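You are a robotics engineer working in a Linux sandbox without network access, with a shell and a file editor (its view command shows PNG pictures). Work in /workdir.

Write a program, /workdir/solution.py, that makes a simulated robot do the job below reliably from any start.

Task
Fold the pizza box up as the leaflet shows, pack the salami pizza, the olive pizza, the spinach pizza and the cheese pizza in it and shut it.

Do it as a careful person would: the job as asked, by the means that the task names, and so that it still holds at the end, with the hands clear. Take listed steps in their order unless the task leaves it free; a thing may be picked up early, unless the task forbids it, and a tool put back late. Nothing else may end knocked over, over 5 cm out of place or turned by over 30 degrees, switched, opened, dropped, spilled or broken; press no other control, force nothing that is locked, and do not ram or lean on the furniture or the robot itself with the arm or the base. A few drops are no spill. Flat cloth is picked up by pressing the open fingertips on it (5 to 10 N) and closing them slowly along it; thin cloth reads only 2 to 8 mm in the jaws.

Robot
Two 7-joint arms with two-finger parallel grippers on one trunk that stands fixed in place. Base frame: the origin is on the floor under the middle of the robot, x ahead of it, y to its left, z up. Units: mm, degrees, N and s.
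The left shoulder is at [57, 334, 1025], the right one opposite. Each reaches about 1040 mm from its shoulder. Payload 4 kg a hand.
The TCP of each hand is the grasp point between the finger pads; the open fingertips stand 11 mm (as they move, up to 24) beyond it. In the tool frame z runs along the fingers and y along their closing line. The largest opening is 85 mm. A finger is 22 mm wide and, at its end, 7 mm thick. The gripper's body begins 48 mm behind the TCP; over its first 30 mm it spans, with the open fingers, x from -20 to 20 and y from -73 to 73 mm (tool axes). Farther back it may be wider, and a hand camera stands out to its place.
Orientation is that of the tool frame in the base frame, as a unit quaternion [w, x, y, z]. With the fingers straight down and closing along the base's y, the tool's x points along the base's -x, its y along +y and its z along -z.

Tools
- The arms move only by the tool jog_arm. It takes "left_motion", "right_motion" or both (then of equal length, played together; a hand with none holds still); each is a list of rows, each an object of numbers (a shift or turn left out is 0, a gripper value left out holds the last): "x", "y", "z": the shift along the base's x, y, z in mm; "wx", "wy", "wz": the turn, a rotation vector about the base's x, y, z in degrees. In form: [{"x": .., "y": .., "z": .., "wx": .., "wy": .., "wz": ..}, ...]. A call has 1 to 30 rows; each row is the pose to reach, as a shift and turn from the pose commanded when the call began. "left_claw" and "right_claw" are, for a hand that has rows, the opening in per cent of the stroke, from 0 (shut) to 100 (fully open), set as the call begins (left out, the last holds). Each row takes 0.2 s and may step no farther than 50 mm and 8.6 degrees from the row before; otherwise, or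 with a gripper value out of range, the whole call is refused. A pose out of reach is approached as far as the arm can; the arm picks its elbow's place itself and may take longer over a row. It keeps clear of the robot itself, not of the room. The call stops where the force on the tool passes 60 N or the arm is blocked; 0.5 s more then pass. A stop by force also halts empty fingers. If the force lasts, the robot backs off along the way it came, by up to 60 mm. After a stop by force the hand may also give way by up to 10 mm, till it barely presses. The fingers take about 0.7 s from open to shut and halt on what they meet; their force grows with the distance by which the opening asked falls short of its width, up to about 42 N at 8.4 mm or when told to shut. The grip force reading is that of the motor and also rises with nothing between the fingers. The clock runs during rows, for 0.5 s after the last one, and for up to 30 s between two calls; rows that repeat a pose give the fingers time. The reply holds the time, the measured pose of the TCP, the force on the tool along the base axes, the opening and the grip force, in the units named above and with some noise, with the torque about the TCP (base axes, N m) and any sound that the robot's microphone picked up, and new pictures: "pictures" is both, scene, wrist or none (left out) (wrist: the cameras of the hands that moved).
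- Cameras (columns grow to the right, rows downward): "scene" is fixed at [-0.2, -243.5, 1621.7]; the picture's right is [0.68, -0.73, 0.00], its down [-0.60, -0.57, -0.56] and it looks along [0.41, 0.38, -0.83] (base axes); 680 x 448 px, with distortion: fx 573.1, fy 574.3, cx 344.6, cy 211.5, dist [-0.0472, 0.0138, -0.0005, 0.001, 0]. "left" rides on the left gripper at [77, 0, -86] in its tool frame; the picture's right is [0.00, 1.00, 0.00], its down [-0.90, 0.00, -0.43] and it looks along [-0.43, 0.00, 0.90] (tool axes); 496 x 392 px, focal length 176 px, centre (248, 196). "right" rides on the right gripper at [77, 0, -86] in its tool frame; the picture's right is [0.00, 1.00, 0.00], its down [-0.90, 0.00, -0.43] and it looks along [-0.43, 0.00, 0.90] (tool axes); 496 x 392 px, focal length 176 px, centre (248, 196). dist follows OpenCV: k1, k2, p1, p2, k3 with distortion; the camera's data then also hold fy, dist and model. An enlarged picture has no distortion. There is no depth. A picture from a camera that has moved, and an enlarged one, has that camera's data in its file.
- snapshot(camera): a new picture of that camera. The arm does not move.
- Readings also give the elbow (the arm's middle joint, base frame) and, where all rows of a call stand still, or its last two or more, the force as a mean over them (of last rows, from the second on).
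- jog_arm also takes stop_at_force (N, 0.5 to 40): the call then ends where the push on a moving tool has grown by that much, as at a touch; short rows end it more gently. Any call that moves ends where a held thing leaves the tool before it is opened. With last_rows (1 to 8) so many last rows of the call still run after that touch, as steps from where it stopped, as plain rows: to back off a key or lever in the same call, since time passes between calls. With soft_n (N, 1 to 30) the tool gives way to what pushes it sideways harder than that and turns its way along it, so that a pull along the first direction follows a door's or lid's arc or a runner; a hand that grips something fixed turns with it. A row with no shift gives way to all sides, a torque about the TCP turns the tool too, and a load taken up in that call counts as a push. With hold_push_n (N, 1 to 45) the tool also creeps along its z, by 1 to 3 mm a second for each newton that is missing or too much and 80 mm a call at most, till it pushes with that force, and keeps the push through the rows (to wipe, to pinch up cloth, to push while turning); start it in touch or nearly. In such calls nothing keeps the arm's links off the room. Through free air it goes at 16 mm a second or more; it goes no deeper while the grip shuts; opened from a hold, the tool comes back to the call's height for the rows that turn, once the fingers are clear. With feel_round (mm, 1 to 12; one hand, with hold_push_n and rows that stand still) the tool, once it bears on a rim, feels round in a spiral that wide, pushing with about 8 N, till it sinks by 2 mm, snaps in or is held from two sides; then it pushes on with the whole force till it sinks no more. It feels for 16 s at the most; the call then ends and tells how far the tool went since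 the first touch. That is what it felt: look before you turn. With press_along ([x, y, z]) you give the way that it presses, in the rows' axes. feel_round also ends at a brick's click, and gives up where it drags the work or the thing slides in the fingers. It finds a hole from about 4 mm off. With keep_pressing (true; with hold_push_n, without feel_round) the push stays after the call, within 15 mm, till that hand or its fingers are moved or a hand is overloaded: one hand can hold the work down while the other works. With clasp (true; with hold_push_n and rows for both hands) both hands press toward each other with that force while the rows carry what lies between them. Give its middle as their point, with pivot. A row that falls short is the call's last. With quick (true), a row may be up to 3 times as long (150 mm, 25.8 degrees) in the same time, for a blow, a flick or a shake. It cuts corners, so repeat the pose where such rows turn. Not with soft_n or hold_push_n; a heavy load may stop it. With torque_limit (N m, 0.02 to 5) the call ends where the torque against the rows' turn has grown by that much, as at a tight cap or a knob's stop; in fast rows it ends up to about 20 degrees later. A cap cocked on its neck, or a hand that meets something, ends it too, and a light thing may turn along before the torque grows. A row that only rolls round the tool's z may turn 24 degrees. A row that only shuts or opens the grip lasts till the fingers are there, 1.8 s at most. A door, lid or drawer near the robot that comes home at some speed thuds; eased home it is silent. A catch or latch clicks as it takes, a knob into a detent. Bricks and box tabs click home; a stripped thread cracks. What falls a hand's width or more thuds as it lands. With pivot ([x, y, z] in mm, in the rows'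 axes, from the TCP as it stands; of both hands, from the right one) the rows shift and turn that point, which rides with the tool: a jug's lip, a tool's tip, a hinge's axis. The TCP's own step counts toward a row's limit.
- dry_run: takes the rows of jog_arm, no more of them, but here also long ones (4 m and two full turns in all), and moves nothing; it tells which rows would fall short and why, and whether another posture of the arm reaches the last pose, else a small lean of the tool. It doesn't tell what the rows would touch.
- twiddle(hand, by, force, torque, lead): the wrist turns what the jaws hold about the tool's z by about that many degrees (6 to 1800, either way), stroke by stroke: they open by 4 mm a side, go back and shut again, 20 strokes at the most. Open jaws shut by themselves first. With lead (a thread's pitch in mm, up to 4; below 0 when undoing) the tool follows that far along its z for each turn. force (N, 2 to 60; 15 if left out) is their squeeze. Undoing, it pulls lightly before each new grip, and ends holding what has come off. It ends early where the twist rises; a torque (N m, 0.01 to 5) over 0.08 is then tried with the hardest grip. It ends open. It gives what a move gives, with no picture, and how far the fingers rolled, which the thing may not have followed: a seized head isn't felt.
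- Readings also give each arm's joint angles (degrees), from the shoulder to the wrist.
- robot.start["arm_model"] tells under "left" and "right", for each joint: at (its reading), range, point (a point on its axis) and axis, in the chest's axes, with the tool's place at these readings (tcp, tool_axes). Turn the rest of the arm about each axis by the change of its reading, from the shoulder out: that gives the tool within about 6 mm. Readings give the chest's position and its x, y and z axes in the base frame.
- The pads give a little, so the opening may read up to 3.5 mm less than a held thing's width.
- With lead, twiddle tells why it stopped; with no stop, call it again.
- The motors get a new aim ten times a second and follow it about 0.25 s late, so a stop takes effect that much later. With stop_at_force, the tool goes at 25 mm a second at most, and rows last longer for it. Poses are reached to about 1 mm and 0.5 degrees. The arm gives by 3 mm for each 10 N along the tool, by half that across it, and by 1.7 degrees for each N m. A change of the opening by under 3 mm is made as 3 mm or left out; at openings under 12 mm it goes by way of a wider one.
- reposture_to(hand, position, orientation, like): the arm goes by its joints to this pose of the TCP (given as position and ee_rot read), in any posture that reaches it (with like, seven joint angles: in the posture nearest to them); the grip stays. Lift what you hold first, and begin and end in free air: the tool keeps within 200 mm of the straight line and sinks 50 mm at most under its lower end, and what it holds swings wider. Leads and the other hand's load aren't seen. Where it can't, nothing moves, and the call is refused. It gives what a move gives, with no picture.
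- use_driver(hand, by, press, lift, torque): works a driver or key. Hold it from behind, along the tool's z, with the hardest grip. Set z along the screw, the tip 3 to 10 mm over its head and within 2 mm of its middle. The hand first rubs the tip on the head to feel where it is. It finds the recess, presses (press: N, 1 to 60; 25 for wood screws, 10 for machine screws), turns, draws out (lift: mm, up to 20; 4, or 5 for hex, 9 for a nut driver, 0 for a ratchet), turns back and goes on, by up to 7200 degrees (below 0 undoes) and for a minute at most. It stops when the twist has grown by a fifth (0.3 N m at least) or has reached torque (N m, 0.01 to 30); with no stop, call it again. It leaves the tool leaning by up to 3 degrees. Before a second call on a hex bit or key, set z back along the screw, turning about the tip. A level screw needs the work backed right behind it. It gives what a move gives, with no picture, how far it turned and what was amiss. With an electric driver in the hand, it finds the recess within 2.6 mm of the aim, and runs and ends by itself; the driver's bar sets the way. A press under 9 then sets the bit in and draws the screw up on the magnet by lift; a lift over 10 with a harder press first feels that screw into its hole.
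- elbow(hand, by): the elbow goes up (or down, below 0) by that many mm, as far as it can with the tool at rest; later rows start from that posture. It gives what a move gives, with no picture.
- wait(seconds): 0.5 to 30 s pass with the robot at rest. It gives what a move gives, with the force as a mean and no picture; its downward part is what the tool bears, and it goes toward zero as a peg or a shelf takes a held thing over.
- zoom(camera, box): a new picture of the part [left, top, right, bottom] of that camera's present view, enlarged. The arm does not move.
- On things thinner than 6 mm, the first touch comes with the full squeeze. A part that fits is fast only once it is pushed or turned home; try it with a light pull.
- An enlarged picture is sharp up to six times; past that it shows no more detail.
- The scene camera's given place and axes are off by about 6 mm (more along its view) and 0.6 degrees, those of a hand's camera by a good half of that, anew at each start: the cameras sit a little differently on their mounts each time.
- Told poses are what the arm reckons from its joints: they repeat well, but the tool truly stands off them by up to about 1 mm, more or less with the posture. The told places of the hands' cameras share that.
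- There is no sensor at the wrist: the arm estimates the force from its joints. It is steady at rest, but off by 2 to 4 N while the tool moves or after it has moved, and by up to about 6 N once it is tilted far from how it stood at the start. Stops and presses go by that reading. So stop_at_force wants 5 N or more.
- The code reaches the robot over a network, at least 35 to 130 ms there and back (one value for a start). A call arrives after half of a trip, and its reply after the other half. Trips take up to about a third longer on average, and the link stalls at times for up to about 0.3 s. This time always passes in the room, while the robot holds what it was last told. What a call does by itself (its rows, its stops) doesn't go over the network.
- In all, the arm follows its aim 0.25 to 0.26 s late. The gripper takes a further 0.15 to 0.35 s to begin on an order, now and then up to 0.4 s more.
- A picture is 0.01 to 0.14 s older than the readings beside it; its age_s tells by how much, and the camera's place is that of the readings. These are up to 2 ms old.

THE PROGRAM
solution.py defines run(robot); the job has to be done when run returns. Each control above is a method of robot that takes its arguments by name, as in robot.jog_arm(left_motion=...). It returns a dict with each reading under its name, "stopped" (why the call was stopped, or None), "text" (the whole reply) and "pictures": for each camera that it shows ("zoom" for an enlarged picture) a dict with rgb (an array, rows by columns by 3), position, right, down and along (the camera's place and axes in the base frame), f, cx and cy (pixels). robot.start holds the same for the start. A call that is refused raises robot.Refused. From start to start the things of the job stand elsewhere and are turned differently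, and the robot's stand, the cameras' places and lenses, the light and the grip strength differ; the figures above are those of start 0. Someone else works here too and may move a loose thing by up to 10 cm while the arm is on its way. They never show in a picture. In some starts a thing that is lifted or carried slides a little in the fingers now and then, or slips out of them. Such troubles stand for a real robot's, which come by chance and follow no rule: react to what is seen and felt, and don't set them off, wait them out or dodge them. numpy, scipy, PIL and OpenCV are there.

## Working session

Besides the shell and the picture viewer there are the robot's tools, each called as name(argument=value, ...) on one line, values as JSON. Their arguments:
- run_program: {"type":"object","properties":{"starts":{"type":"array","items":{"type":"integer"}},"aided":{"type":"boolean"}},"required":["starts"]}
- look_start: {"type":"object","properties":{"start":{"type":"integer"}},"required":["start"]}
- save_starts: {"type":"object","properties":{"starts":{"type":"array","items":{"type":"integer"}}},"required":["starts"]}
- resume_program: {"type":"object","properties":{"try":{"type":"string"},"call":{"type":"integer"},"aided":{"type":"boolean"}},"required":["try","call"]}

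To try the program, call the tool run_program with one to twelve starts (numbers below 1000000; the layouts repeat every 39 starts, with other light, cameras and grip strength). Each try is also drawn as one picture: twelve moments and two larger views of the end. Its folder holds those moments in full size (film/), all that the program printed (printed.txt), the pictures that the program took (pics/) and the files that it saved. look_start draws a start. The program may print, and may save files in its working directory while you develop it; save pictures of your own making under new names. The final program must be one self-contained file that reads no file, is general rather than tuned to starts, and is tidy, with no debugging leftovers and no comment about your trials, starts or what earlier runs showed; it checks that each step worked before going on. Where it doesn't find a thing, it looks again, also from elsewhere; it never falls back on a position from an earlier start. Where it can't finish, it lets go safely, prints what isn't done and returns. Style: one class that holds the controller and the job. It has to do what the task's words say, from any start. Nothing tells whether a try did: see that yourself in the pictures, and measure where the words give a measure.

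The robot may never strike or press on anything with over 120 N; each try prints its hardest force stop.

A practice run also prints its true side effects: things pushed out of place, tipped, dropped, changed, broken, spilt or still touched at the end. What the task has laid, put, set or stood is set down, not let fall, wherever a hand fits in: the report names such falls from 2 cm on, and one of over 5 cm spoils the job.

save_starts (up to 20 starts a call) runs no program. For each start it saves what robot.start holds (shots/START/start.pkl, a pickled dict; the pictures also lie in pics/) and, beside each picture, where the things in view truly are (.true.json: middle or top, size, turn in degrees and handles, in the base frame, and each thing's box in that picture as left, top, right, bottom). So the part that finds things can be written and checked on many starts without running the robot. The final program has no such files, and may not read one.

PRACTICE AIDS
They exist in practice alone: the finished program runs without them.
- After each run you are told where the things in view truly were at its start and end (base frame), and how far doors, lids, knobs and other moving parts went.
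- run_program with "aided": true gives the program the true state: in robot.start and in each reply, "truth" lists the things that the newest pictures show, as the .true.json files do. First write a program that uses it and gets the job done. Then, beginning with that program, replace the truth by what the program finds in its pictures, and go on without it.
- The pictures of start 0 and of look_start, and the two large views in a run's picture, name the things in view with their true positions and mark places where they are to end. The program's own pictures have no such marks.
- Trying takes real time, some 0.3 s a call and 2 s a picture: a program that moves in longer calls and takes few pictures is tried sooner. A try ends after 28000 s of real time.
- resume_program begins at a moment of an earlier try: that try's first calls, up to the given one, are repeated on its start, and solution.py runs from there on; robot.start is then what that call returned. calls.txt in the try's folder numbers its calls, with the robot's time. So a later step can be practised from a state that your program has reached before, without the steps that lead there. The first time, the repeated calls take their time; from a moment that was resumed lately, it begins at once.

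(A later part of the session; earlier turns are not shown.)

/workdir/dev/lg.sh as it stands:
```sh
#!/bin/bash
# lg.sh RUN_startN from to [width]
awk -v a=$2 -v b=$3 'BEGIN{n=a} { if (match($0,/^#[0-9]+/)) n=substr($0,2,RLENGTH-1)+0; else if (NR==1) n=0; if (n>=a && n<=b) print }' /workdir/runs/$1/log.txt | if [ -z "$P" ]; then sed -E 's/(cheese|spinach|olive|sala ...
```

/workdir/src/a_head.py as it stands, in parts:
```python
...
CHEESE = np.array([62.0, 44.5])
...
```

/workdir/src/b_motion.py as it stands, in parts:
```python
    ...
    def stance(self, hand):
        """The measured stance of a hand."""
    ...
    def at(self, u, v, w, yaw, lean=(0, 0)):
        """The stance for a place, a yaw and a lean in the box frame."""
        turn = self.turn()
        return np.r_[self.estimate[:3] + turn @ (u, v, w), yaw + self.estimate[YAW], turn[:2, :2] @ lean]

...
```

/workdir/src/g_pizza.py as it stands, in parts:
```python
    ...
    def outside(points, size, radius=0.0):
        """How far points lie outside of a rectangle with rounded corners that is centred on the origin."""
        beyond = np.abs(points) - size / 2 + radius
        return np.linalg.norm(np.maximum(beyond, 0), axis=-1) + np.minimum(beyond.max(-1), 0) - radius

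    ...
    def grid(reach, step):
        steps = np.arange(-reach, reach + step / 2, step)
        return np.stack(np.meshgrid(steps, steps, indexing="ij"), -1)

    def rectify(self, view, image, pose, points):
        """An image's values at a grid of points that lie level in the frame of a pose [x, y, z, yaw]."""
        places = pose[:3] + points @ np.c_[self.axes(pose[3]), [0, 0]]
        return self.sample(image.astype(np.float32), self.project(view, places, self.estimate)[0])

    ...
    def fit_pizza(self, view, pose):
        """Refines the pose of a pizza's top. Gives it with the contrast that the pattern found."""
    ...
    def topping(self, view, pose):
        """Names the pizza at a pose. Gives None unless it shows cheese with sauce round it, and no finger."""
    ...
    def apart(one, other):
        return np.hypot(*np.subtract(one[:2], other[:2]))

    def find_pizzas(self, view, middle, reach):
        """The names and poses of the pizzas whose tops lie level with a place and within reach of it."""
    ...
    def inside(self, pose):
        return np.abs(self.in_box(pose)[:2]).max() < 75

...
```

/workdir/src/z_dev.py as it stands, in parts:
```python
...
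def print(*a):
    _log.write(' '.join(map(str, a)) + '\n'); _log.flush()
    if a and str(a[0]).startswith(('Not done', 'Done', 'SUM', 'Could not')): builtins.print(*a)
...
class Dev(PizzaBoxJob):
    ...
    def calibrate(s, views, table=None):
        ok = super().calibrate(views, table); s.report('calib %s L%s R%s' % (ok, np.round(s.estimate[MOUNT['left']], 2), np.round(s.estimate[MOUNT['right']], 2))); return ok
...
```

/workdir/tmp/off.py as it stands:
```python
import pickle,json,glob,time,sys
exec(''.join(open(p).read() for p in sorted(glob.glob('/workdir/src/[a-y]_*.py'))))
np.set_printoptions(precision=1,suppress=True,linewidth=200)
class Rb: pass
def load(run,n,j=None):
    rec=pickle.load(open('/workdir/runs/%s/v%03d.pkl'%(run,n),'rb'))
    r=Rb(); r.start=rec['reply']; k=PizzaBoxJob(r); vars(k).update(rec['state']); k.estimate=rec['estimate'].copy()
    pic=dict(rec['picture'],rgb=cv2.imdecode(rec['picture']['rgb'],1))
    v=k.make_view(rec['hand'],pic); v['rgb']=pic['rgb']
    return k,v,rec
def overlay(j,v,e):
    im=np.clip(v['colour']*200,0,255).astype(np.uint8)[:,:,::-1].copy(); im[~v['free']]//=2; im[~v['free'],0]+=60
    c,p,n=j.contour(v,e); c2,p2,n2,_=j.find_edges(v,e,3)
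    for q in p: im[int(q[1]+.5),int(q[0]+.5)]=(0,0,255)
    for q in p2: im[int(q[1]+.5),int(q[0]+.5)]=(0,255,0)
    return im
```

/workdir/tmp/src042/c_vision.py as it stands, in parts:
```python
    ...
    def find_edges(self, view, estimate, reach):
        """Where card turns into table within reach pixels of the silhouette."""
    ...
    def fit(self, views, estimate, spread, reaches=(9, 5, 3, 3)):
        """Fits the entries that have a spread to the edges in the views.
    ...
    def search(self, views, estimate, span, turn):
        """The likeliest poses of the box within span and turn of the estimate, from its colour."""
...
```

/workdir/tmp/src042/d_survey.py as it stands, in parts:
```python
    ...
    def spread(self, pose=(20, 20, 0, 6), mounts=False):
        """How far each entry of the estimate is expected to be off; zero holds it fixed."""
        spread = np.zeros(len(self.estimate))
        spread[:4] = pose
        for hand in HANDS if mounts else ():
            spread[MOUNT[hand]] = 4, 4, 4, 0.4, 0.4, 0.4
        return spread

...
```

```bash
cd /workdir && dev/lg.sh 047_start11 476 505 210; dev/lg.sh 047_start11 200 234 170 | grep -v "hold\|let_go"
```

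```text
#477 734s shut_lid L [-0.1 379.9 270. 179.7 -0.1 -30.1] F[-1.4] o85.1 g0 R [0.3 -110.1 130.6 -90.1 -0.3 34.8] F[1.2 2.7 -1.9] o0.0 g21 
 E#479 R [0.98, 0.0, 0.27, 0.0] [354.4 130.3 740.1 -0.6] err [0.4 -0.7] near back ear 95(93), near wing 96(99)
#480 739s shut_lid L [0. 319.5 75.6 179.7 -0.2 -30.] F[-1.4 1.8 0.2] o85.1 g0 R [-0.3 -119.9 23.1 -90. 0.2 35.1] F[2.] o0.0 g22 
#481 740s shut_lid R [-0.1 -109. 21.4 -90. 0.2 34.9] F[1.4] o0.0 g22 
#482 745s shut_lid L [-0.4 71.7 75.6 180. -0.1 -74.4] F[0.2 2.1 -0.5] o85.6 g0 
 T: pizza box [354, 128, 743] y-1.0 t1 back_wall=91 lid=16
#483 748s shut_lid L [-0.4 51.1 48.4 179.9 -0. -22.7] F[-0.8 1.5 -0.4] o85.1 g1 
 T: pizza box [354, 129, 741] y0.0 t0 lid=71
#484 749s shut_lid R [-0.2 -129.5 73.1 -90. 0.3 34.9] F[1. 0. -2.] o0.0 g22 
#485 752s shut_lid R [-0.6 -92. 63.9 -89.9 0.1 34.8] F[1.5 -5. 0.4] o0.0 g25 
 T: lid_flap=92 lid=69 back_wall=89
#486 754s shut_lid L [1. 50.4 47.7 179.5 0.5 -11.4] F[-1.6 2.9 18.6] o86.4 g0 R [0.1 -112.4 56.3 -90.3 0.2 34.6] F[2.1 -5.1 -1.4] o0.0 g25 
 T: pizza box [355, 130, 741] y0.0 t0 lid_flap=51 lid=80 back_wall=86 Fback_ear=89 Nback_ear=89
#487 757s shut_lid R [-0.5 -59.4 85.6 -90. 0.2 35.1] F[0.9 0.3 -1.7] o0.0 g21 
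 T: lid=82 lid_flap=43 back_wall=90 Fback_ear=90 Nback_ear=90
#488 762s shut_lid R [-0.5 -58.6 59.8 -89.9 0.3 35.2] F[-1.4 0.2 11.4] o0.0 g25 
 T: lid_flap=2 lid=90 back_wall=89
#489 764s shut_lid L [-0.7 230.9 268.7 179.6 0.2 -10.6] F[-1.2 1.6 0.1] o85.1 g0 
#490 767s shut_lid R [-0.7 -59.5 155.5 -90. 0.2 34.9] F[0.4 -0.3 -1.2] o0.0 g21 
 T: lid_flap=22 lid=65
 T: lid_flap=23
#492 774s lid_is_down R [-110. -151. 165.5 -90.1 -0. 29.9] F[1.5] o0.0 g22 
 T: lid=54
 E#494 R [0.91, 0.67, 0.51, 0.98] [355.8 130.2 740.1 -0.5] err [0.8 0.2] near back ear 95(90), far back ear 95(90), back wall 50(89), lid 48(54), near wing 96(98), flap 65(24)
 LID False
#497 779s shut_lid L [0.4 378.9 269.5 179.6 -0.2 -30.3] F[-0.1 -1.2 1.1] o85.1 g0 R [0.3 -110.8 131. -89.7 -0.3 34.7] F[0.5 1.5 0.] o0.0 g22 
 E#499 R [0.93, 0.0, 0.23, 0.93] [355.5 129.8 740.1 -0.4] err [0.5 -0.2] near back ear 95(90), far back ear 95(90), back wall 50(89), lid 48(54), near wing 96(98), flap 65(24)
#500 783s shut_lid L [0.1 319.3 75.4 179.9 0.1 -29.9] F[-2. -0.8 1.3] o85.1 g0 R [-0.7 -118.4 23.7 -90.1 0.2 35.2] F[1.2] o0.0 g21 
 T: back_wall=51
#501 784s shut_lid R [-0.6 -107.8 21.4 -90.1 0.2 35.2] F[2.2] o0.0 g21 
 T: Fback_ear=89 Nback_ear=88
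#502 790s shut_lid L [0.2 72.3 75.6 179.7 -0.3 -74.2] F[0.6 2.3 1.3] o85.1 g0 
 T: pizza box [355, 128, 742] y0.0 t0 back_wall=90 Nback_ear=90
#503 792s shut_lid L [0.1 51.4 48.2 179.9 0.2 -22.3] F[-2. 3.8 0.8] o85.1 g0 
 T: lid=71
#504 794s shut_lid R [-0.8 -128.6 73.7 -90.2 0.3 35.1] F[1.7 0.5 -2.9] o0.0 g22 
#505 796s shut_lid R [0.1 -94.8 63.8 -90.5 0.1 35.3] F[3.8 -11.3 -4.1] o0.0 g22 
 T: lid_flap=47 lid=73 back_wall=85
 E#203 R [1.0] [344. 126.6 740.1 -0.9] err [0. -0.4] near back ear 95(93)
 T: pizza box [350, 133, 742] y-1.0 t0
#209 360s fold L [143. 265.2 109.4 270.1 -0.2 -15.] F[0.3 1.3 -1.4] o19.2 g0 
 E#211 L [0.99] [far wing -1] [350.4 133.7 740.1 -0.8] err [0.4 -0.3] near back ear 95(93)
#212 364s lift_edge L [103.3 253.1 78.5 269.9 -5.7 -14.9] F[0.5 1.4 0.7] o59.5 g0 
#213 365s lift_edge L [102.7 253.3 3.9 269.9 -5.8 -15.] F[-0.1 2.4 -1.4] o59.5 g0 
#214 367s lift_edge L [103.5 253. 1. 269.8 -5.7 -14.9] F[-1.4 0.9 1.1] o59.5 g0 stopped in row 7 (left hand): touch
#215 369s lift_edge L [94.1 255.2 -0. 269.7 -4.2 -14.7] F[15.6 1.2 -0.5] o62.1 g8 
#216 372s lift_edge L [75.4 255.9 33.1 270. -4.3 -14.5] F[8.6 4.2 3.] o61.6 g5 
 T: Flid_wing=57
#217 374s lift_edge L [98.2 253.8 80.1 269.9 -5.6 -14.8] F[-0.7 2. -0.1] o59.5 g0 
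 T: Flid_wing=25
#221 377s fold L [142.2 264.6 109.6 269.9 0. -14.9] F[-1.6 1.1 -1.3] o59.5 g0 
 E#223 L [0.87] [far wing 26] [351.9 134.8 740.1 -0.3] err [-0.1 -0.2] near back ear 95(93)
#224 380s bend_over L [142.6 264.9 80. 269.9 -0.2 -15.] F[-0.8 0.6 -1.4] o0.0 g28 
#225 384s bend_over L [72. 266.8 22.1 269.6 0.6 -14.8] F[4.7 1.9 3.4] o0.0 g28 
 T: Flid_wing=138
#226 386s bend_over L [68.3 266.4 13.3 269.8 0. -14.8] F[-0.7 1.7 6.5] o0.0 g28 
 T: Flid_wing=159
#228 391s bend_over L [125. 263.6 82.7 269.8 0.1 -14.9] F[-0.7 1.6 -0.2] o0.0 g28 
 T: Flid_wing=91
#232 394s fold L [142.5 265.4 110.4 270.2 0.1 -15.3] F[-1.3 1.4 -0.3] o0.0 g28 
 E#234 L [0.99] [far wing 91] [351.8 134.7 740.1 -0.3] err [-0.2 -0.3] near back ear 95(93)
STEP 234 fold the flap
```

```bash
cd /workdir && for s in 16 24; do n=$(grep "STEP.*shut" runs/047_start$s/log.txt | awk '{print $2}'); dev/lg.sh 047_start$s $((n+6)) $((n+12)) 190; done; python3 - <<'E'
import pickle,glob
for s,n in ((11,479),(16,None),(24,None)):
    fs=sorted(glob.glob('/workdir/runs/047_start%d/v*.pkl'%s))
    f='/workdir/runs/047_start11/v479.pkl' if n else fs[-3]
    T=pickle.load(open(f,'rb'))['T']
    print(s,f[-8:],{k[10:]:round(t['now'],1) for k,t in T.items() if isinstance(t,dict) and 'now' in t})
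E
```

```text
#520 794s shut_lid L [-0.6 71.7 75.2 180.1 0.1 -74.5] F[-0.4 6. 0.6] o85.8 g0 
 T: pizza box [484, 178, 743] y1.0 t1 back_wall=91 lid=16
#521 797s shut_lid L [-0.6 50.7 48.5 179.9 -0. -22.3] F[-1.7 4.3 2.4] o85.0 g0 
 T: pizza box [484, 179, 741] y1.0 t0 lid=71
#522 798s shut_lid R [-0.4 -129.1 74.1 -90.1 0.1 35.] F[1. -1.8 -0.3] o0.0 g22 
#523 801s shut_lid R [-0.2 -91.9 63.7 -90.1 0.1 34.8] F[1.6 -4.9 0.2] o0.0 g26 
 T: lid_flap=95 back_wall=89
#524 803s shut_lid L [0.4 52.5 41.9 180. 0.1 -10.3] F[-1.9 4.5 9.1] o86.8 g3 R [-0.3 -108.5 60.1 -90.1 0.2 35.1] F[1.] o0.0 g22 
 T: lid=81 back_wall=91
#525 806s shut_lid R [-0.2 -58.6 86.3 -90. 0.1 35.2] F[1.3 -1.1 0.5] o0.0 g21 
#526 807s shut_lid R [0.1 -59.1 75.8 -90.1 0.1 35.] F[1.2] o0.0 g22 stopped in row 4 (left hand): LEFT
 T: lid_flap=92 lid=86 back_wall=88
#558 846s shut_lid L [0.3 71.3 75. 179.6 0. -74.5] F[1.4 5.1 -0.7] o85.3 g1 
 T: pizza box [383, 167, 743] y-1.0 t1 back_wall=91 lid=17
#559 849s shut_lid L [-0.2 50.7 48.8 180.2 0.4 -22.8] F[0.5 2.6 0.8] o85.3 g1 
 T: pizza box [383, 167, 741] y-1.0 t0 lid=70
#560 851s shut_lid R [-0.8 -129. 73.9 -90.2 -0.2 35.2] F[0.5 0.4 -2.] o0.0 g25 
#561 853s shut_lid R [0.5 -91.6 64.3 -90.3 0. 34.9] F[-0.1 -2.9 -1.3] o0.0 g22 
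 T: lid_flap=96 back_wall=89
#562 855s shut_lid L [0.1 51.3 39.4 180.1 -0. -10.8] F[2.7 2.2 1.3] o85.5 g0 R [-0.6 -108.7 60.3 -90. 0.1 35.4] F[1. -1.4 0.1] o0.0 g25 
 T: lid=82 back_wall=90
#563 858s shut_lid R [-0. -59. 86. -90. -0. 35.3] F[-1.1 0.6 -2.3] o0.0 g25 
#564 863s shut_lid R [-0.3 -58.3 50.9 -89.9 0.2 35.6] F[-2.2 -1.8 10.9] o0.0 g21 
 T: lid_flap=87 back_wall=89 lid=93 Fback_ear=92 Nback_ear=92
11 v479.pkl {'right back ear': 94.1, 'right lid wing': 90.9, 'back wall': 39.3, 'lid': -0.4, 'right side': 89.2, 'inner wall': 90.6, 'left side': 89.2, 'front wall': 89.4, 'left back ear': 92.6, 'right front ear': 89.6, 'wall top': 88.6, 'left front ear': 89.6, 'left lid wing': 99.1, 'lid flap': 55.8}
16 v517.pkl {'left back ear': 93.7, 'left side': 89.2, 'back wall': 39.3, 'left lid wing': 98.6, 'left front ear': 89.6, 'lid': -0.4, 'front wall': 89.4, 'wall top': 88.8, 'right back ear': 92.5, 'inner wall': 90.4, 'right front ear': 89.6, 'lid flap': 54.7, 'right lid wing': 95.5, 'right side': 89.2}
24 v555.pkl {'back wall': 39.3, 'right back ear': 92.6, 'lid': -0.4, 'left back ear': 92.8, 'right lid wing': 94.4, 'right side': 89.1, 'left lid wing': 99.0, 'left side': 89.2, 'front wall': 89.4, 'left front ear': 89.6, 'wall top': 88.7, 'inner wall': 90.4, 'right front ear': 89.6, 'lid flap': 56.6}
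```

```bash
cd /workdir && cat > tmp/t11.py <<'E'
import sys; sys.path.insert(0,'/workdir/tmp')
from off import *
ims=[]
for n in (396,402,410,413):
    j,v,rec=load('047_start36',n)
    ims.append(v['rgb'][:,:,::-1])
    t=rec['T']['olive pizza']; p=np.r_[np.add(t['centre'],(0,0,6)),t['yaw']+90]
    if n==402: p[2]=812
    pose,c=j.fit_pizza(v,p)
    points = j.grid(38, 1.0); distance = j.outside(points, CHEESE, 7)
    colour = j.rectify(v, v["colour"], pose, points) + 1e-3
    top, rim = colour[distance < -3], colour[np.abs(distance - 2) < 1]
    yellow = top[:, 1] - top[:, 2]
    cheese = np.median(top[yellow >= np.percentile(yellow, 60)], axis=0)
    sauce = np.percentile(rim[:, 1] / rim[:, 0], 25)
    print(n,p,pose,round(c,3),j.topping(v,pose),'hid %.3f'%np.mean(top.min(1) > 0.8 * top.max(1)),np.round(cheese*100),round(sauce,2),'g/r %.2f'%(cheese[1]/cheese[0]),'y %.2f'%((cheese[1]-cheese[2])/cheese[0]))
cv2.imwrite('/workdir/tmp/a.png',np.vstack([np.hstack(ims[:2]),np.hstack(ims[2:])]))
E
python3 tmp/t11.py; grep -h "H#" runs/04[2-7]*/log.txt | awk '{print $NF}' | sort -n | uniq -c | tr '\n' ' '; grep -H "H#.*None" runs/04[2-7]*/log.txt
```

```text
396 [530.  -3. 812.   8.] [529.    0.5 812.    7.5] 0.184 olive hid 0.000 [66. 48. 24.] 0.62 g/r 0.73 y 0.37
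402 [447. 220. 812. -88.] [449.8 219.  812.  -87.8] 0.155 None hid 0.189 [80. 61. 42.] 0.65 g/r 0.76 y 0.25
410 [447. 220. 759. -88.] [449.  219.5 759.  -87.8] 0.176 olive hid 0.002 [91. 71. 43.] 0.61 g/r 0.78 y 0.31
413 [447. 220. 759. -88.] [449.2 219.2 759.  -87.5] 0.155 None hid 0.123 [86. 67. 46.] 0.63 g/r 0.78 y 0.24
      1 0.0       1 False      34 True       1 0.8       1 1.0       1 1.5       2 1.6       1 1.7       5 1.8       2 1.9       2 2.0       7 2.1       3 2.2       6 2.3       3 2.4       2 2.5       3 2.7       2 2.8 runs/042_start27/log.txt:   H#408 spinach None 1.7 False
runs/047_start16/log.txt:   H#379 None 0.0
runs/047_start36/log.txt:   H#402 None 0.8
```

View /workdir/tmp/a.png

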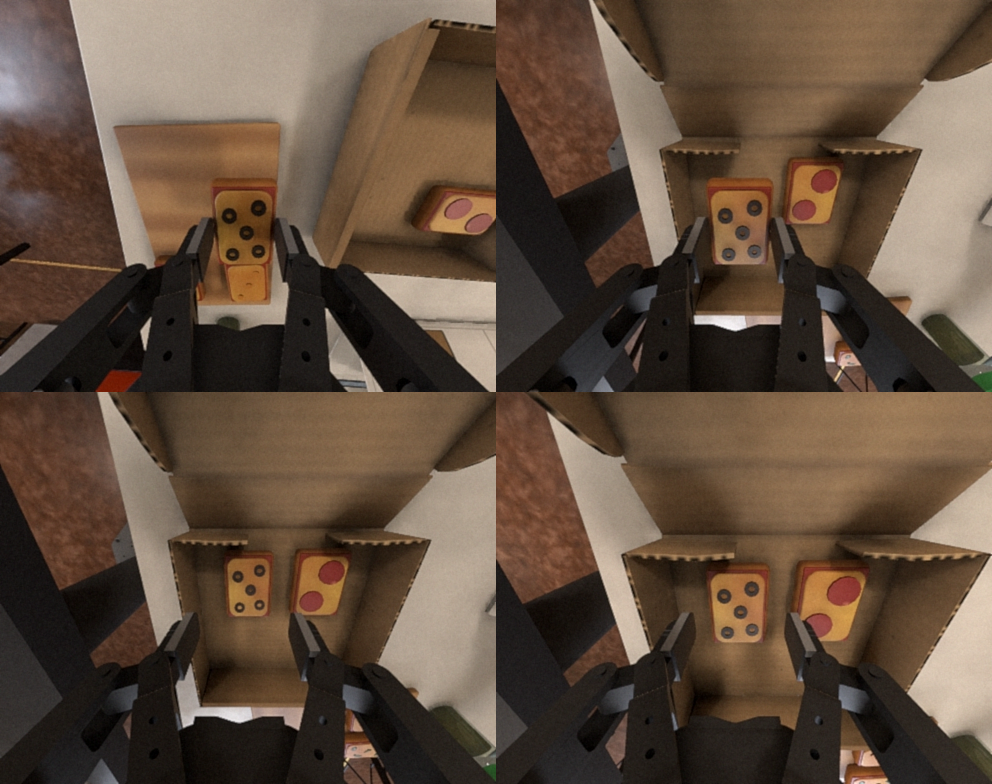

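```bash
cd /workdir
cat tmp/v1.py | head -30; ls shots/1 shots/1/pics; python3 -c "
import json;d=json.load(open('/workdir/shots/1/pics/000_scene.true.json'));print(str(d)[:1500])"; cat tmp/lay.py | head -20
```

```text
import pickle,json,glob,time,sys
src=''.join(open('/workdir/src/%s.py'%n).read() for n in ('a_head','b_motion','c_vision'))
exec(src)
np.set_printoptions(precision=1,suppress=True,linewidth=200)
class Rb: pass
def overlay(j,v,e):
    im=np.clip(v['colour']*200,0,255).astype(np.uint8)[:,:,::-1].copy(); im[~v['free']]//=2; im[~v['free'],0]+=60
    k=np.dstack([(v['kind']<0)*255,(v['kind']<0)*255,np.abs(v['kind'])*255]).astype(np.uint8)
    c,p,n=j.contour(v,e); c2,p2,n2,_=j.find_edges(v,e,3)
    for q in p: im[int(q[1]+.5),int(q[0]+.5)]=(0,0,255)
    for q in p2: im[int(q[1]+.5),int(q[0]+.5)]=(0,255,0)
    return np.hstack([im,k])
if __name__=='__main__':
  ims=[]
  for i in range(39):
    r=Rb(); r.start=pickle.load(open(f'/workdir/shots/{i}/start.pkl','rb')); j=PizzaBoxJob(r)
    T={}
    for f in glob.glob(f'/workdir/shots/{i}/pics/*.true.json'):
        for t in json.load(open(f))['things']: T[t['name']]=t
    t0=time.time()
    vs=[j.make_view(h,r.start['pictures'][h]) for h in ['left']]
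    t1=time.time()
    e=j.estimate.copy(); e[:4]=440,180,740,0
    sp=np.zeros(len(e)); sp[:4]=30,30,10,10
    c=j.search(vs,e,180,30); t2=time.time()
    res=max((j.fit(vs,q,sp) for q in c),key=lambda x:x[2])
    b=T['pizza box']
    print(i,res[0][:4]-[*b['centre'][:2],740,b['yaw']],res[1][:4],round(res[2],2),'%.1f %.1f %.1f'%(t1-t0,t2-t1,time.time()-t2))
    if i in (6,7,11,18,27,35): ims.append(overlay(j,vs[0],res[0]))
  cv2.imwrite('/workdir/tmp/a.png',np.vstack([np.hstack(ims[i:i+2]) for i in (0,2,4)]))
shots/1:
pics
start.pkl

shots/1/pics:
000_left.json
000_left.png
000_left.true.json
000_right.json
000_right.png
000_right.true.json
000_scene.json
000_scene.png
000_scene.true.json
{'time_s': 0.0, 'things': [{'name': 'pizza box', 'centre': [408.0, 169.0, 741.0], 'size': [183.0, 193.0, 3.0], 'yaw': -10.0, 'tilt': 0, 'foot_top_z': [740.0, 743.0], 'box': [243, 191, 374, 294]}, {'name': 'salami pizza', 'centre': [388.0, -183.0, 760.0], 'size': [51.0, 71.0, 19.0], 'yaw': -102.0, 'tilt': 0, 'foot_top_z': [750.0, 769.0], 'box': [422, 331, 474, 378]}, {'name': 'pizza box inside', 'top': [408.0, 170.0, 743.0], 'size': [156.0, 156.0], 'yaw': -10.0}, {'name': 'olive pizza', 'centre': [402.0, -100.0, 760.0], 'size': [51.0, 71.0, 19.0], 'yaw': -100.0, 'tilt': 0, 'foot_top_z': [750.0, 769.0], 'box': [388, 297, 437, 340]}, {'name': 'spinach pizza', 'centre': [500.0, -202.0, 760.0], 'size': [51.0, 71.0, 19.0], 'yaw': -98.0, 'tilt': 0, 'foot_top_z': [750.0, 769.0], 'box': [470, 295, 519, 340]}, {'name': 'cheese pizza', 'centre': [514.0, -119.0, 760.0], 'size': [51.0, 71.0, 19.0], 'yaw': -96.0, 'tilt': 0, 'foot_top_z': [750.0, 769.0], 'box': [437, 265, 483, 305]}, {'name': 'serving board', 'centre': [451.0, -151.0, 745.0], 'size': [150.0, 250.0, 10.0], 'yaw': -99.0, 'tilt': 0, 'foot_top_z':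 [740.0, 750.0], 'box': [371, 259, 534, 397]}, {'name': 'pizza box right side', 'centre': [522.0, 149.0, 741.0], 'moves': 'turns', 'axis': [-0.17, -0.99, 0.0], 'pivot': [498.0, 153.0, 741.0], 'now': 0.0, 'shut_open': [90.0, 0.0], 'box': [319, 183, 392, 246]}, {'name': 'pizza box right back ear', 'centre': [542.0, 268.0, 741.0], 'handles': [[542.0, 289.0, 741.0]], 'moves': 'turns', 'axi
import json,pickle,numpy as np
for s in range(39):
    T={}
    for c in ['scene','left','right']:
        for t in json.load(open(f'shots/{s}/pics/000_{c}.true.json'))['things']: T[t['name']]=t
    d=pickle.load(open(f'shots/{s}/start.pkl','rb'))
    b=T['pizza box']; g=lambda n,k:T.get(n,{}).get(k)
    I=lambda v: None if v is None else [int(x) for x in v]
    print(s,I(b['centre']),I(b['size']),b['yaw'],'B',I(g('serving board','centre')),g('serving board','yaw'),'L',I(g('leaflet','centre')),g('leaflet','yaw'),'S',I(g('green shaker lid','centre')),'cam',I(d['pictures']['scene']['position']),int(d['pictures']['scene']['f']),'H',I(d['left_position']),I(d['right_position']),I(d['chest position']))
    if s in (2,5): print(T['leaflet'], [ (n) for n in T])
```

save_starts(starts=[1000,1001,1002,1003,1004,1005,1006,1007,1008,1009,1010,1011,1012,1013,1014,1015,1016,1017,1018,1019])

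```text
shots/1000: start.pkl, pics/000_scene.true.json, pics/000_right.true.json, pics/000_left.true.json
shots/1001: start.pkl, pics/000_scene.true.json, pics/000_right.true.json, pics/000_left.true.json
shots/1002: start.pkl, pics/000_scene.true.json, pics/000_right.true.json, pics/000_left.true.json
shots/1003: start.pkl, pics/000_scene.true.json, pics/000_right.true.json, pics/000_left.true.json
shots/1004: start.pkl, pics/000_scene.true.json, pics/000_right.true.json, pics/000_left.true.json
shots/1005: start.pkl, pics/000_scene.true.json, pics/000_right.true.json, pics/000_left.true.json
shots/1006: start.pkl, pics/000_scene.true.json, pics/000_right.true.json, pics/000_left.true.json
shots/1007: start.pkl, pics/000_scene.true.json, pics/000_right.true.json, pics/000_left.true.json
shots/1008: start.pkl, pics/000_scene.true.json, pics/000_right.true.json, pics/000_left.true.json
shots/1009: start.pkl, pics/000_scene.true.json, pics/000_right.true.json, pics/000_left.true.json
shots/1010: start.pkl, pics/000_scene.true.json, pics/000_right.true.json, pics/000_left.true.json
shots/1011: start.pkl, pics/000_scene.true.json, pics/000_right.true.json, pics/000_left.true.json
shots/1012: start.pkl, pics/000_scene.true.json, pics/000_right.true.json, pics/000_left.true.json
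shots/1013: start.pkl, pics/000_scene.true.json, pics/000_right.true.json, pics/000_left.true.json
shots/1014: start.pkl, pics/000_scene.true.json, pics/000_right.true.json, pics/000_left.true.json
shots/1015: start.pkl, pics/000_scene.true.json, pics/000_right.true.json, pics/000_left.true.json
shots/1016: start.pkl, pics/000_scene.true.json, pics/000_right.true.json, pics/000_left.true.json
shots/1017: start.pkl, pics/000_scene.true.json, pics/000_right.true.json, pics/000_left.true.json
shots/1018: start.pkl, pics/000_scene.true.json, pics/000_right.true.json, pics/000_left.true.json
shots/1019: start.pkl, pics/000_scene.true.json, pics/000_right.true.json, pics/000_left.true.json
```

```bash
cd /workdir && cat > tmp/t12.py <<'E'
import cv2,numpy as np
S=list(range(39))+list(range(1000,1009))
ims=[cv2.resize(cv2.imread(f'/workdir/shots/{s}/pics/000_left.png'),None,fx=.36,fy=.36,interpolation=cv2.INTER_AREA) for s in S]
for s,i in zip(S,ims): cv2.putText(i,str(s),(2,12),0,.45,(0,255,0),1)
cv2.imwrite('/workdir/tmp/a.png',np.vstack([np.hstack(ims[i:i+8]) for i in range(0,48,8)]))
E
python3 tmp/t12.py
```

```text
(no output)
```

View /workdir/tmp/a.png

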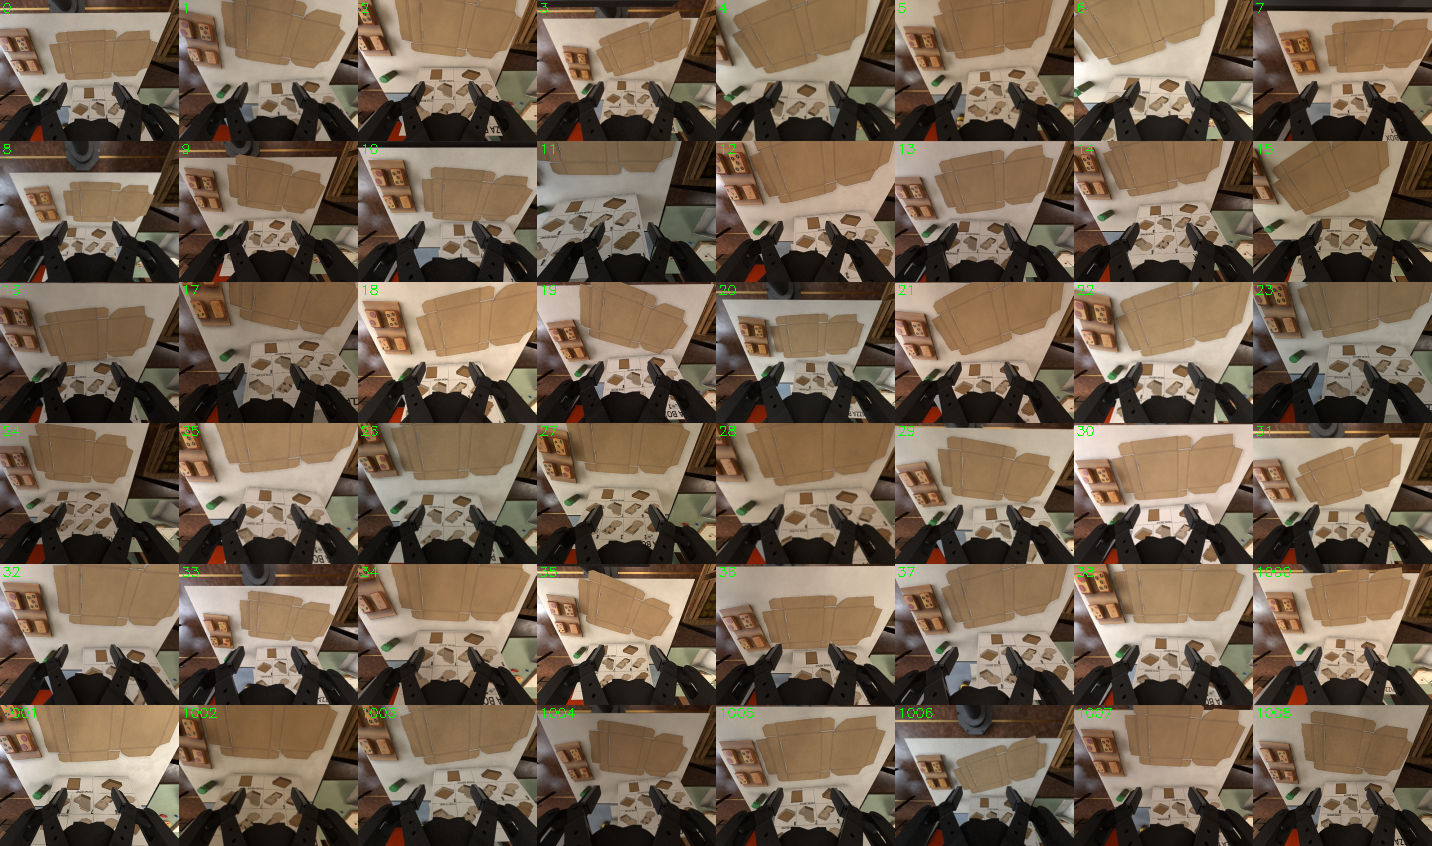

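```bash
cd /workdir && dev/lg.sh 047_start1 0 40 220 | grep -v "^#" | head -12; ls runs/047_start1/v*.pkl | head -8; cat > tmp/t13.py <<'E'
import sys; sys.path.insert(0,'/workdir/tmp')
from off import *
fs=sorted(glob.glob('/workdir/runs/047_start1/v*.pkl'))[:6]
a=[];b=[]
for f in fs:
    j,v,rec=load('047_start1',int(f[-7:-4]))
    k=np.zeros(v['kind'].shape+(3,),np.uint8); k[v['kind']>0]=(0,128,255); k[v['kind']<0]=(255,255,255)
    a.append(v['rgb'][:,:,::-1]); b.append(k)
cv2.imwrite('/workdir/tmp/a.png',cv2.resize(np.vstack([np.hstack(a),np.hstack(b)]),None,fx=.52,fy=.52,interpolation=cv2.INTER_AREA))
E
python3 tmp/t13.py
```

```text
STEP 0 lay the blank square
 E#17 calib True L[-5.5 -3.5 -0.8 0.] R[1.2 -1.9 -0.6 -0.1] [408.2 168.1 736.7 -9.8] err [0.2 -0.9 -3.3 0.2] 
 E#21 calib False L[-5.8 -0.9 -2.9 -0.2] R[1. -1. -3.6 -0.2] [407.7 168.2 739.5 -9.9] err [-0.3 -0.8] 
 E#35 calib True L[-5. -3.7 -1. 0.1] R[1.2 -2.5 -0.8 0.] [408.3 168.2 736.9 -9.7] err [0.3 -0.8 -3.1 0.3] 
 E#39 calib False L[-5.2 -1.5 -3. -0.1] R[1. -1.6 -3.5 -0.1] [407.9 168.3 739.5 -9.8] err [-0.1 -0.7] 
runs/047_start1/v008.pkl
runs/047_start1/v009.pkl
runs/047_start1/v012.pkl
runs/047_start1/v013.pkl
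runs/047_start1/v016.pkl
runs/047_start1/v017.pkl
runs/047_start1/v026.pkl
runs/047_start1/v027.pkl
```

View /workdir/tmp/a.png

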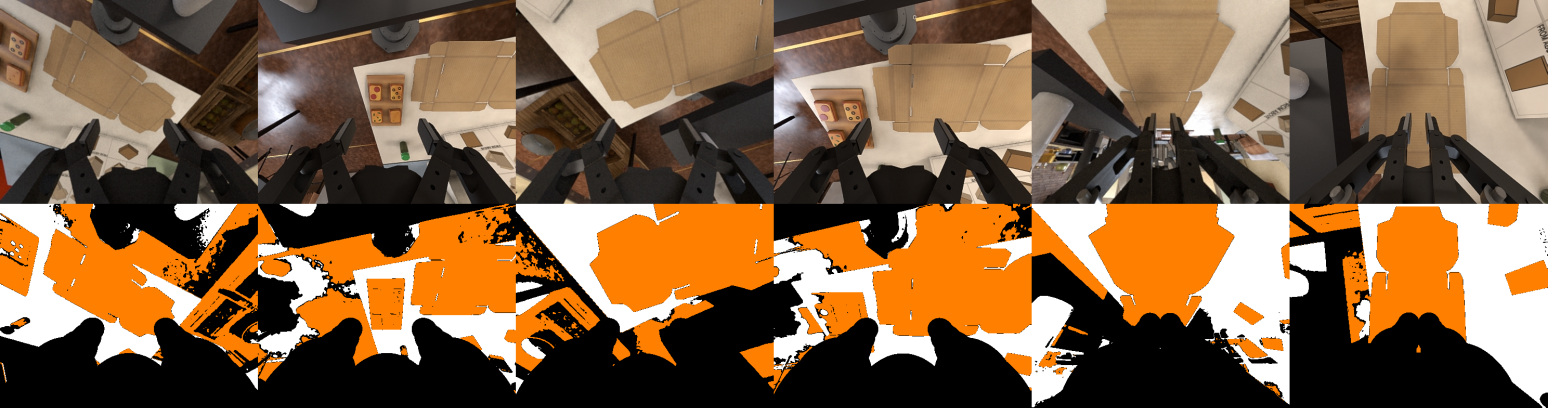

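```bash
cd /workdir && cat > tmp/t14.py <<'E'
import sys,re; sys.path.insert(0,'/workdir/tmp')
from off import *
for d in sorted(glob.glob('/workdir/runs/04[27]_*')):
    run=d.split('/')[-1]
    m=[l for l in open(d+'/log.txt') if 'calib' in l][1]
    z=float(re.search(r'\] \[([^\]]*)\] err',m).group(1).split()[2])
    fs=sorted(glob.glob(d+'/v*.pkl'))[:6]
    L=[load(run,int(f[-7:-4])) for f in fs]; j=L[-1][0]; vs=[l[1] for l in L]
    j.calibrate(vs); ok=j.calibrate(vs,z); still = j.spread((1e-3, 1e-3, 0, 1e-3))
    b=L[-1][2]['T']['pizza box']
    out=[]
    for v in vs:
        c,p,n,tot=j.find_edges(v,j.estimate,3); out.append('%.2f/%.2f'%(j.fit([v], j.estimate, still, (3,))[2],len(c)/tot))
    print(run,ok,j.estimate[:4]-[*b['centre'][:2],740,b['yaw']],*out)
    if run=='047_start1': cv2.imwrite('/workdir/tmp/a.png',np.vstack([np.hstack([overlay(j,v,j.estimate) for v in vs[i:i+3]]) for i in (0,3)]))
E
python3 tmp/t14.py
```

```text
042_start27 True [ 0.4 -0.4 -0.  -0.3] 0.97/0.98 0.68/0.81 0.83/0.85 0.71/0.89 0.82/0.84 0.97/0.97
042_start30 True [ 0.5 -0.3 -0.1  0.1] 1.00/1.00 1.00/1.00 0.98/1.00 0.98/0.99 0.96/1.00 0.99/0.99
042_start35 True [-0.6  0.5  0.9 -0.4] 0.85/0.86 0.78/0.78 0.85/0.87 0.73/0.74 0.67/0.69 0.95/0.95
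042_start9 True [ 0.4 -0.2 -0.3  0.2] 0.87/0.87 0.78/0.78 0.88/0.88 0.82/0.84 0.73/0.77 0.95/0.97
047_start1 False [-0.3 -0.8 -0.5  0.1] 0.77/0.78 0.69/0.69 0.76/0.78 0.67/0.69 0.54/0.65 0.96/0.96
047_start10 True [-0.2  0.5 -0.1  0.3] 1.00/1.00 1.00/1.00 1.00/1.00 0.97/1.00 0.86/0.97 1.00/1.00
047_start11 True [ 0.1  0.5  0.1 -0.4] 0.83/0.83 0.92/0.92 0.71/0.72 0.64/0.66 0.75/0.76 0.80/0.80
047_start16 True [ 0.2 -0.7 -0.6  0.1] 1.00/1.00 0.99/0.99 0.99/1.00 0.94/0.99 0.98/1.00 0.99/0.99
047_start17 True [-0.6  0.4 -0.  -0.1] 0.99/0.99 0.91/0.91 0.88/0.88 0.85/0.86 0.82/0.84 0.99/0.99
047_start24 True [ 1.  -1.  -0.1 -0.3] 1.00/1.00 1.00/1.00 0.96/0.98 0.99/0.99 0.85/0.85 0.99/1.00
047_start28 True [-0.6 -0.1 -0.   0.1] 1.00/1.00 1.00/1.00 0.98/1.00 0.99/0.99 0.96/0.97 1.00/1.00
047_start36 True [-0.9 -0.  -0.2  0.4] 1.00/1.00 1.00/1.00 0.99/1.00 0.97/0.99 0.94/0.94 1.00/1.00
```

```bash
cd /workdir && nproc && cat > tmp/t15.py <<'E'
import sys,re; sys.path.insert(0,'/workdir/tmp')
from off import *
from multiprocessing import Pool
cv2.setNumThreads(1)
def feats(j,v,pose):
    points = j.grid(38, 1.0); distance = j.outside(points, CHEESE, 7)
    colour = j.rectify(v, v["colour"], pose, points) + 1e-3
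    top, rim, margin = colour[distance < -3], colour[np.abs(distance - 2) < 1], colour[np.abs(distance+2)<1.5]
    yellow = top[:, 1] - top[:, 2]
    cheese = np.median(top[yellow >= np.percentile(yellow, 60)], axis=0)
    sauce = np.percentile(rim[:, 1] / rim[:, 0], 25)
    red, green, blue = np.log(top / cheese).T
    dark = red <= np.percentile(red, 6)
    return dict(hid=np.mean(top.min(1) > 0.8 * top.max(1)),mh=np.mean(margin.min(1) > 0.8 * margin.max(1)),y=(cheese[1]-cheese[2])/cheese[0],gr=cheese[1]/cheese[0],s=sauce*cheese[0]/cheese[1],
       sal=np.percentile(green - red, 12),dk=red[dark].mean(),gn=np.mean((green - red)[dark]),gb=np.mean((green - blue)[dark]),colour=colour.astype(np.float16))
def work(a):
    run,n,held=a
    j,v,rec=load(run,n); T={k:t for k,t in rec['T'].items() if k.endswith(' pizza')}
    if not T: return []
    out=[]; st=j.stance('right')
    j.topping=lambda v,p:'x'
    levels=[(np.r_[st[:2],st[2]+4],20)] if held else [(j.at(0,0,19,0),130),(np.r_[st[:2],766],200)]
    for mid,reach in levels:
        for _,p in j.find_pizzas(v,mid,reach):
            t=min(T.values(),key=lambda t:j.apart(p,t['centre']))
            if not held and (reach==130)!=j.inside(p): continue
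            out.append(dict(feats(j,v,p),run=run,n=n,held=held,c=j.fit_pizza(v,p)[1],d=j.apart(p,t['centre']),name=t['name'][:-6],dy=(p[3]-t['yaw'])%180-90,h=st[2]-740,dz=t['centre'][2]+6-p[2],o=rec['reply']['right_opening']))
    return out
if __name__=='__main__':
    J=[]
    for d in sorted(glob.glob('/workdir/runs/%s_*'%sys.argv[1])):
        for m in re.finditer(r'([PH])#(\d+)',open(d+'/log.txt').read()): J.append((d.split('/')[-1],int(m.group(2)),m.group(1)=='H'))
    print(len(J))
    with Pool(6) as p: R=sum(p.map(work,J),[])
    pickle.dump(R,open('/workdir/tmp/pz_%s.pkl'%sys.argv[2],'wb'))
E
time python3 tmp/t15.py '04[27]' a
```

```text
2
280
real	1m54.790s
user	3m38.363s
sys	0m2.612s
```

```bash
cd /workdir && cat > tmp/t16.py <<'E'
import pickle,numpy as np,sys
np.set_printoptions(precision=2,suppress=True,linewidth=200)
R=pickle.load(open('/workdir/tmp/pz_%s.pkl'%sys.argv[1],'rb'))
good=[r for r in R if r['d']<8 and abs(r['dy'])<8]; bad=[r for r in R if not(r['d']<8 and abs(r['dy'])<8)]
print(len(good),len(bad))
P=[0,1,5,50,95,99,100]
for k in ('c','hid','mh','y','gr','s'):
    print(k,'good',np.percentile([r[k] for r in good],P),'bad',np.percentile([r[k] for r in bad],P))
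ok=lambda r:r['mh']<.04 and r['y']>.2 and r['s']<.93 and r['gr']<.86
print('good rejected',[(r['run'][-7:],r['n'],r['name'],round(r['mh'],2),round(r['y'],2),round(r['s'],2),round(r['h'])) for r in good if not ok(r) and (r['mh']<.04 or r['held'])])
print('n hidden',sum(r['mh']>=.04 for r in good))
print('bad accepted',[(r['run'][-7:],r['n'],r['name'],round(r['d']),round(r['dy']),round(r['c'],2),round(r['mh'],2),round(r['y'],2),round(r['s'],2),round(r['dz'])) for r in bad if ok(r)])
for n in ('salami','olive','spinach','cheese'):
    G=[r for r in good if r['name']==n and ok(r) and r['h']>140]
    print(n,len(G),*[k+str(np.percentile([r[k] for r in G],[0,5,50,95,100])) for k in ('sal','dk','gn','gb')])
E
python3 tmp/t16.py a
```

```text
621 714
c good [0.11 0.13 0.15 0.24 0.32 0.34 0.36] bad [0.11 0.11 0.12 0.14 0.2  0.24 0.32]
hid good [0.   0.   0.   0.   0.13 0.5  0.82] bad [0.   0.   0.   0.   0.48 0.77 0.97]
mh good [0.   0.   0.   0.   0.15 0.5  0.68] bad [0.   0.   0.   0.   0.54 0.65 0.83]
y good [0.   0.21 0.24 0.36 0.39 0.41 0.42] bad [0.   0.02 0.09 0.2  0.28 0.37 0.39]
gr good [0.64 0.67 0.69 0.75 0.79 0.82 1.  ] bad [0.64 0.71 0.72 0.8  0.88 0.98 1.  ]
s good [0.52 0.59 0.64 0.73 0.84 0.88 0.93] bad [0.55 0.72 0.88 0.99 1.09 1.24 1.38]
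good rejected [('start27', 385, 'olive', np.float64(0.05), np.float32(0.33), np.float32(0.78), 68), ('start30', 431, 'olive', np.float64(0.08), np.float32(0.31), np.float32(0.82), 68), ('start35', 448, 'spinach', np.float64(0.09), np.float32(0.22), np.float32(0.89), 69), ('start35', 513, 'spinach', np.float64(0.09), np.float32(0.22), np.float32(0.86), 67), ('start35', 519, 'spinach', np.float64(0.09), np.float32(0.22), np.float32(0.88), 69), ('_start9', 380, 'olive', np.float64(0.13), np.float32(0.24), np.float32(0.82), 68), ('_start9', 412, 'spinach', np.float64(0.08), np.float32(0.24), np.float32(0.79), 68), ('start11', 401, 'olive', np.float64(0.11), np.float32(0.29), np.float32(0.83), 68), ('start11', 404, 'olive', np.float64(0.12), np.float32(0.28), np.float32(0.85), 29), ('start11', 434, 'spinach', np.float64(0.05), np.float32(0.27), np.float32(0.86), 68), ('start11', 437, 'spinach', np.float64(0.05), np.float32(0.27), np.float32(0.86), 29), ('start16', 471, 'spinach', np.float64(0.07), np.float32(0.25), np.float32(0.9), 67), ('start16', 474, 'spinach', np.float64(0.08), np.float32(0.25), np.float32(0.88), 28), ('start24', 477, 'olive', np.float64(0.17), np.float32(0.27), np.float32(0.74), 68), ('start24', 480, 'olive', np.float64(0.18), np.float32(0.26), np.float32(0.76), 29), ('start24', 510, 'spinach', np.float64(0.07), np.float32(0.24), np.float32(0.78), 67), ('start24', 513, 'spinach', np.float64(0.07), np.float32(0.23), np.float32(0.8), 28), ('start24', 543, 'cheese', np.float64(0.12), np.float32(0.23), np.float32(0.79), 69), ('start24', 546, 'cheese', np.float64(0.14), np.float32(0.24), np.float32(0.77), 29), ('start36', 368, 'salami', np.float64(0.19), np.float32(0.2), np.float32(0.81), 68), ('start36', 371, 'salami', np.float64(0.18), np.float32(0.2), np.float32(0.82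), 29), ('start36', 396, 'olive', np.float64(0.11), np.float32(0.37), np.float32(0.85), 67), ('start36', 402, 'olive', np.float64(0.1), np.float32(0.25), np.float32(0.86), 68)]
n hidden 66
bad accepted [('start27', 339, 'spinach', 52, -90, np.float64(0.11), np.float64(0.0), np.float32(0.28), np.float32(0.91), 0), ('start27', 342, 'spinach', 10, -4, np.float64(0.27), np.float64(0.0), np.float32(0.39), np.float32(0.7), 0), ('start27', 345, 'spinach', 23, -4, np.float64(0.24), np.float64(0.0), np.float32(0.38), np.float32(0.82), 0), ('start27', 367, 'spinach', 52, 89, np.float64(0.12), np.float64(0.0), np.float32(0.28), np.float32(0.92), 0), ('start27', 370, 'olive', 57, -88, np.float64(0.15), np.float64(0.0), np.float32(0.25), np.float32(0.55), 0), ('start27', 395, 'spinach', 53, 89, np.float64(0.12), np.float64(0.0), np.float32(0.27), np.float32(0.9), 0), ('start27', 398, 'olive', 28, -67, np.float64(0.18), np.float64(0.02), np.float32(0.28), np.float32(0.81), 0), ('start27', 398, 'spinach', 104, 9, np.float64(0.12), np.float64(0.01), np.float32(0.21), np.float32(0.92), 0), ('start27', 401, 'spinach', 102, 9, np.float64(0.13), np.float64(0.0), np.float32(0.21), np.float32(0.92), 0), ('start27', 401, 'cheese', 48, 86, np.float64(0.14), np.float64(0.0), np.float32(0.24), np.float32(0.91), 0), ('start27', 401, 'spinach', 46, 88, np.float64(0.12), np.float64(0.0), np.float32(0.27), np.float32(0.93), 0), ('start27', 413, 'spinach', 49, 89, np.float64(0.11), np.float64(0.0), np.float32(0.28), np.float32(0.92), 0), ('start27', 416, 'olive', 29, -66, np.float64(0.16), np.float64(0.04), np.float32(0.28), np.float32(0.86), 0), ('start27', 416, 'spinach', 106, 9, np.float64(0.12), np.float64(0.01), np.float32(0.21), np.float32(0.92), 0), ('start27', 419, 'cheese', 48, 86, np.float64(0.14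), np.float64(0.0), np.float32(0.24), np.float32(0.9), 0), ('start27', 419, 'spinach', 104, 9, np.float64(0.14), np.float64(0.01), np.float32(0.21), np.float32(0.92), 0), ('start27', 419, 'spinach', 45, 89, np.float64(0.12), np.float64(0.0), np.float32(0.27), np.float32(0.92), 0), ('start30', 387, 'salami', 47, -86, np.float64(0.19), np.float64(0.0), np.float32(0.26), np.float32(0.92), 0), ('start30', 387, 'spinach', 47, 90, np.float64(0.14), np.float64(0.0), np.float32(0.32), np.float32(0.93), 0), ('start30', 390, 'salami', 47, -86, np.float64(0.19), np.float64(0.0), np.float32(0.26), np.float32(0.92), 0), ('start35', 439, 'spinach', 11, 0, np.float64(0.22), np.float64(0.0), np.float32(0.35), np.float32(0.92), 9), ('start35', 504, 'salami', 49, 0, np.float64(0.13), np.float64(0.0), np.float32(0.32), np.float32(0.8), -7), ('_start9', 334, 'olive', 55, -88, np.float64(0.13), np.float64(0.0), np.float32(0.26), np.float32(0.91), 0), ('_start9', 340, 'cheese', 38, -1, np.float64(0.13), np.float64(0.03), np.float32(0.28), np.float32(0.91), 0), ('_start9', 403, 'spinach', 15, 0, np.float64(0.24), np.float64(0.0), np.float32(0.38), np.float32(0.91), 10), ('start11', 340, 'olive', 55, -89, np.float64(0.12), np.float64(0.0), np.float32(0.25), np.float32(0.89), 0), ('start16', 387, 'olive', 56, -88, np.float64(0.11), np.float64(0.0), np.float32(0.25), np.float32(0.92), 0), ('start24', 356, 'spinach', 56, 89, np.float64(0.12), np.float64(0.0), np.float32(0.23), np.float32(0.63), 0), ('start24', 369, 'cheese', 39, 2, np.float64(0.14), np.float64(0.02), np.float32(0.27), np.float32(0.83), 0), ('start24', 372, 'cheese', 45, 86, np.float64(0.18), np.float64(0.0), np.float32(0.31), np.float32(0.93), 0), ('start24', 504, 'spinach', 14, 0, np.float64(0.24), np.float64(0.0), np.float32(0.37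), np.float32(0.88), 10), ('start24', 519, 'spinach', 55, -90, np.float64(0.12), np.float64(0.0), np.float32(0.23), np.float32(0.71), -7), ('start36', 413, 'olive', 13, 89, np.float64(0.16), np.float64(0.0), np.float32(0.24), np.float32(0.77), 0), ('start36', 423, 'olive', 13, 89, np.float64(0.16), np.float64(0.0), np.float32(0.23), np.float32(0.8), 0), ('start36', 443, 'olive', 13, 90, np.float64(0.16), np.float64(0.0), np.float32(0.24), np.float32(0.76), 0), ('start36', 453, 'olive', 13, 89, np.float64(0.16), np.float64(0.0), np.float32(0.23), np.float32(0.78), 0), ('start36', 463, 'olive', 13, 88, np.float64(0.16), np.float64(0.0), np.float32(0.23), np.float32(0.8), 0), ('start36', 473, 'olive', 13, 88, np.float64(0.15), np.float64(0.0), np.float32(0.23), np.float32(0.78), 0)]
salami 88 sal[-0.75 -0.68 -0.59 -0.27 -0.22] dk[-0.6  -0.48 -0.41 -0.31 -0.29] gn[-0.66 -0.61 -0.51 -0.24 -0.2 ] gb[-0.44 -0.43 -0.33 -0.07  0.  ]
olive 74 sal[-0.21 -0.18 -0.13 -0.09 -0.07] dk[-1.56 -1.53 -1.02 -0.83 -0.79] gn[-0.43 -0.4  -0.19 -0.04 -0.  ] gb[-0.19 -0.13  0.34  1.23  1.46]
spinach 58 sal[-0.1  -0.07 -0.06 -0.03 -0.02] dk[-1.24 -1.21 -1.01 -0.86 -0.8 ] gn[0.22 0.26 0.41 0.62 0.63] gb[-0.12 -0.06  0.02  0.13  0.22]
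cheese 81 sal[-0.07 -0.06 -0.04 -0.02 -0.02] dk[-0.29 -0.22 -0.12 -0.07 -0.06] gn[-0.1  -0.09 -0.05 -0.01  0.02] gb[-0.03 -0.01  0.04  0.11  0.14]
```

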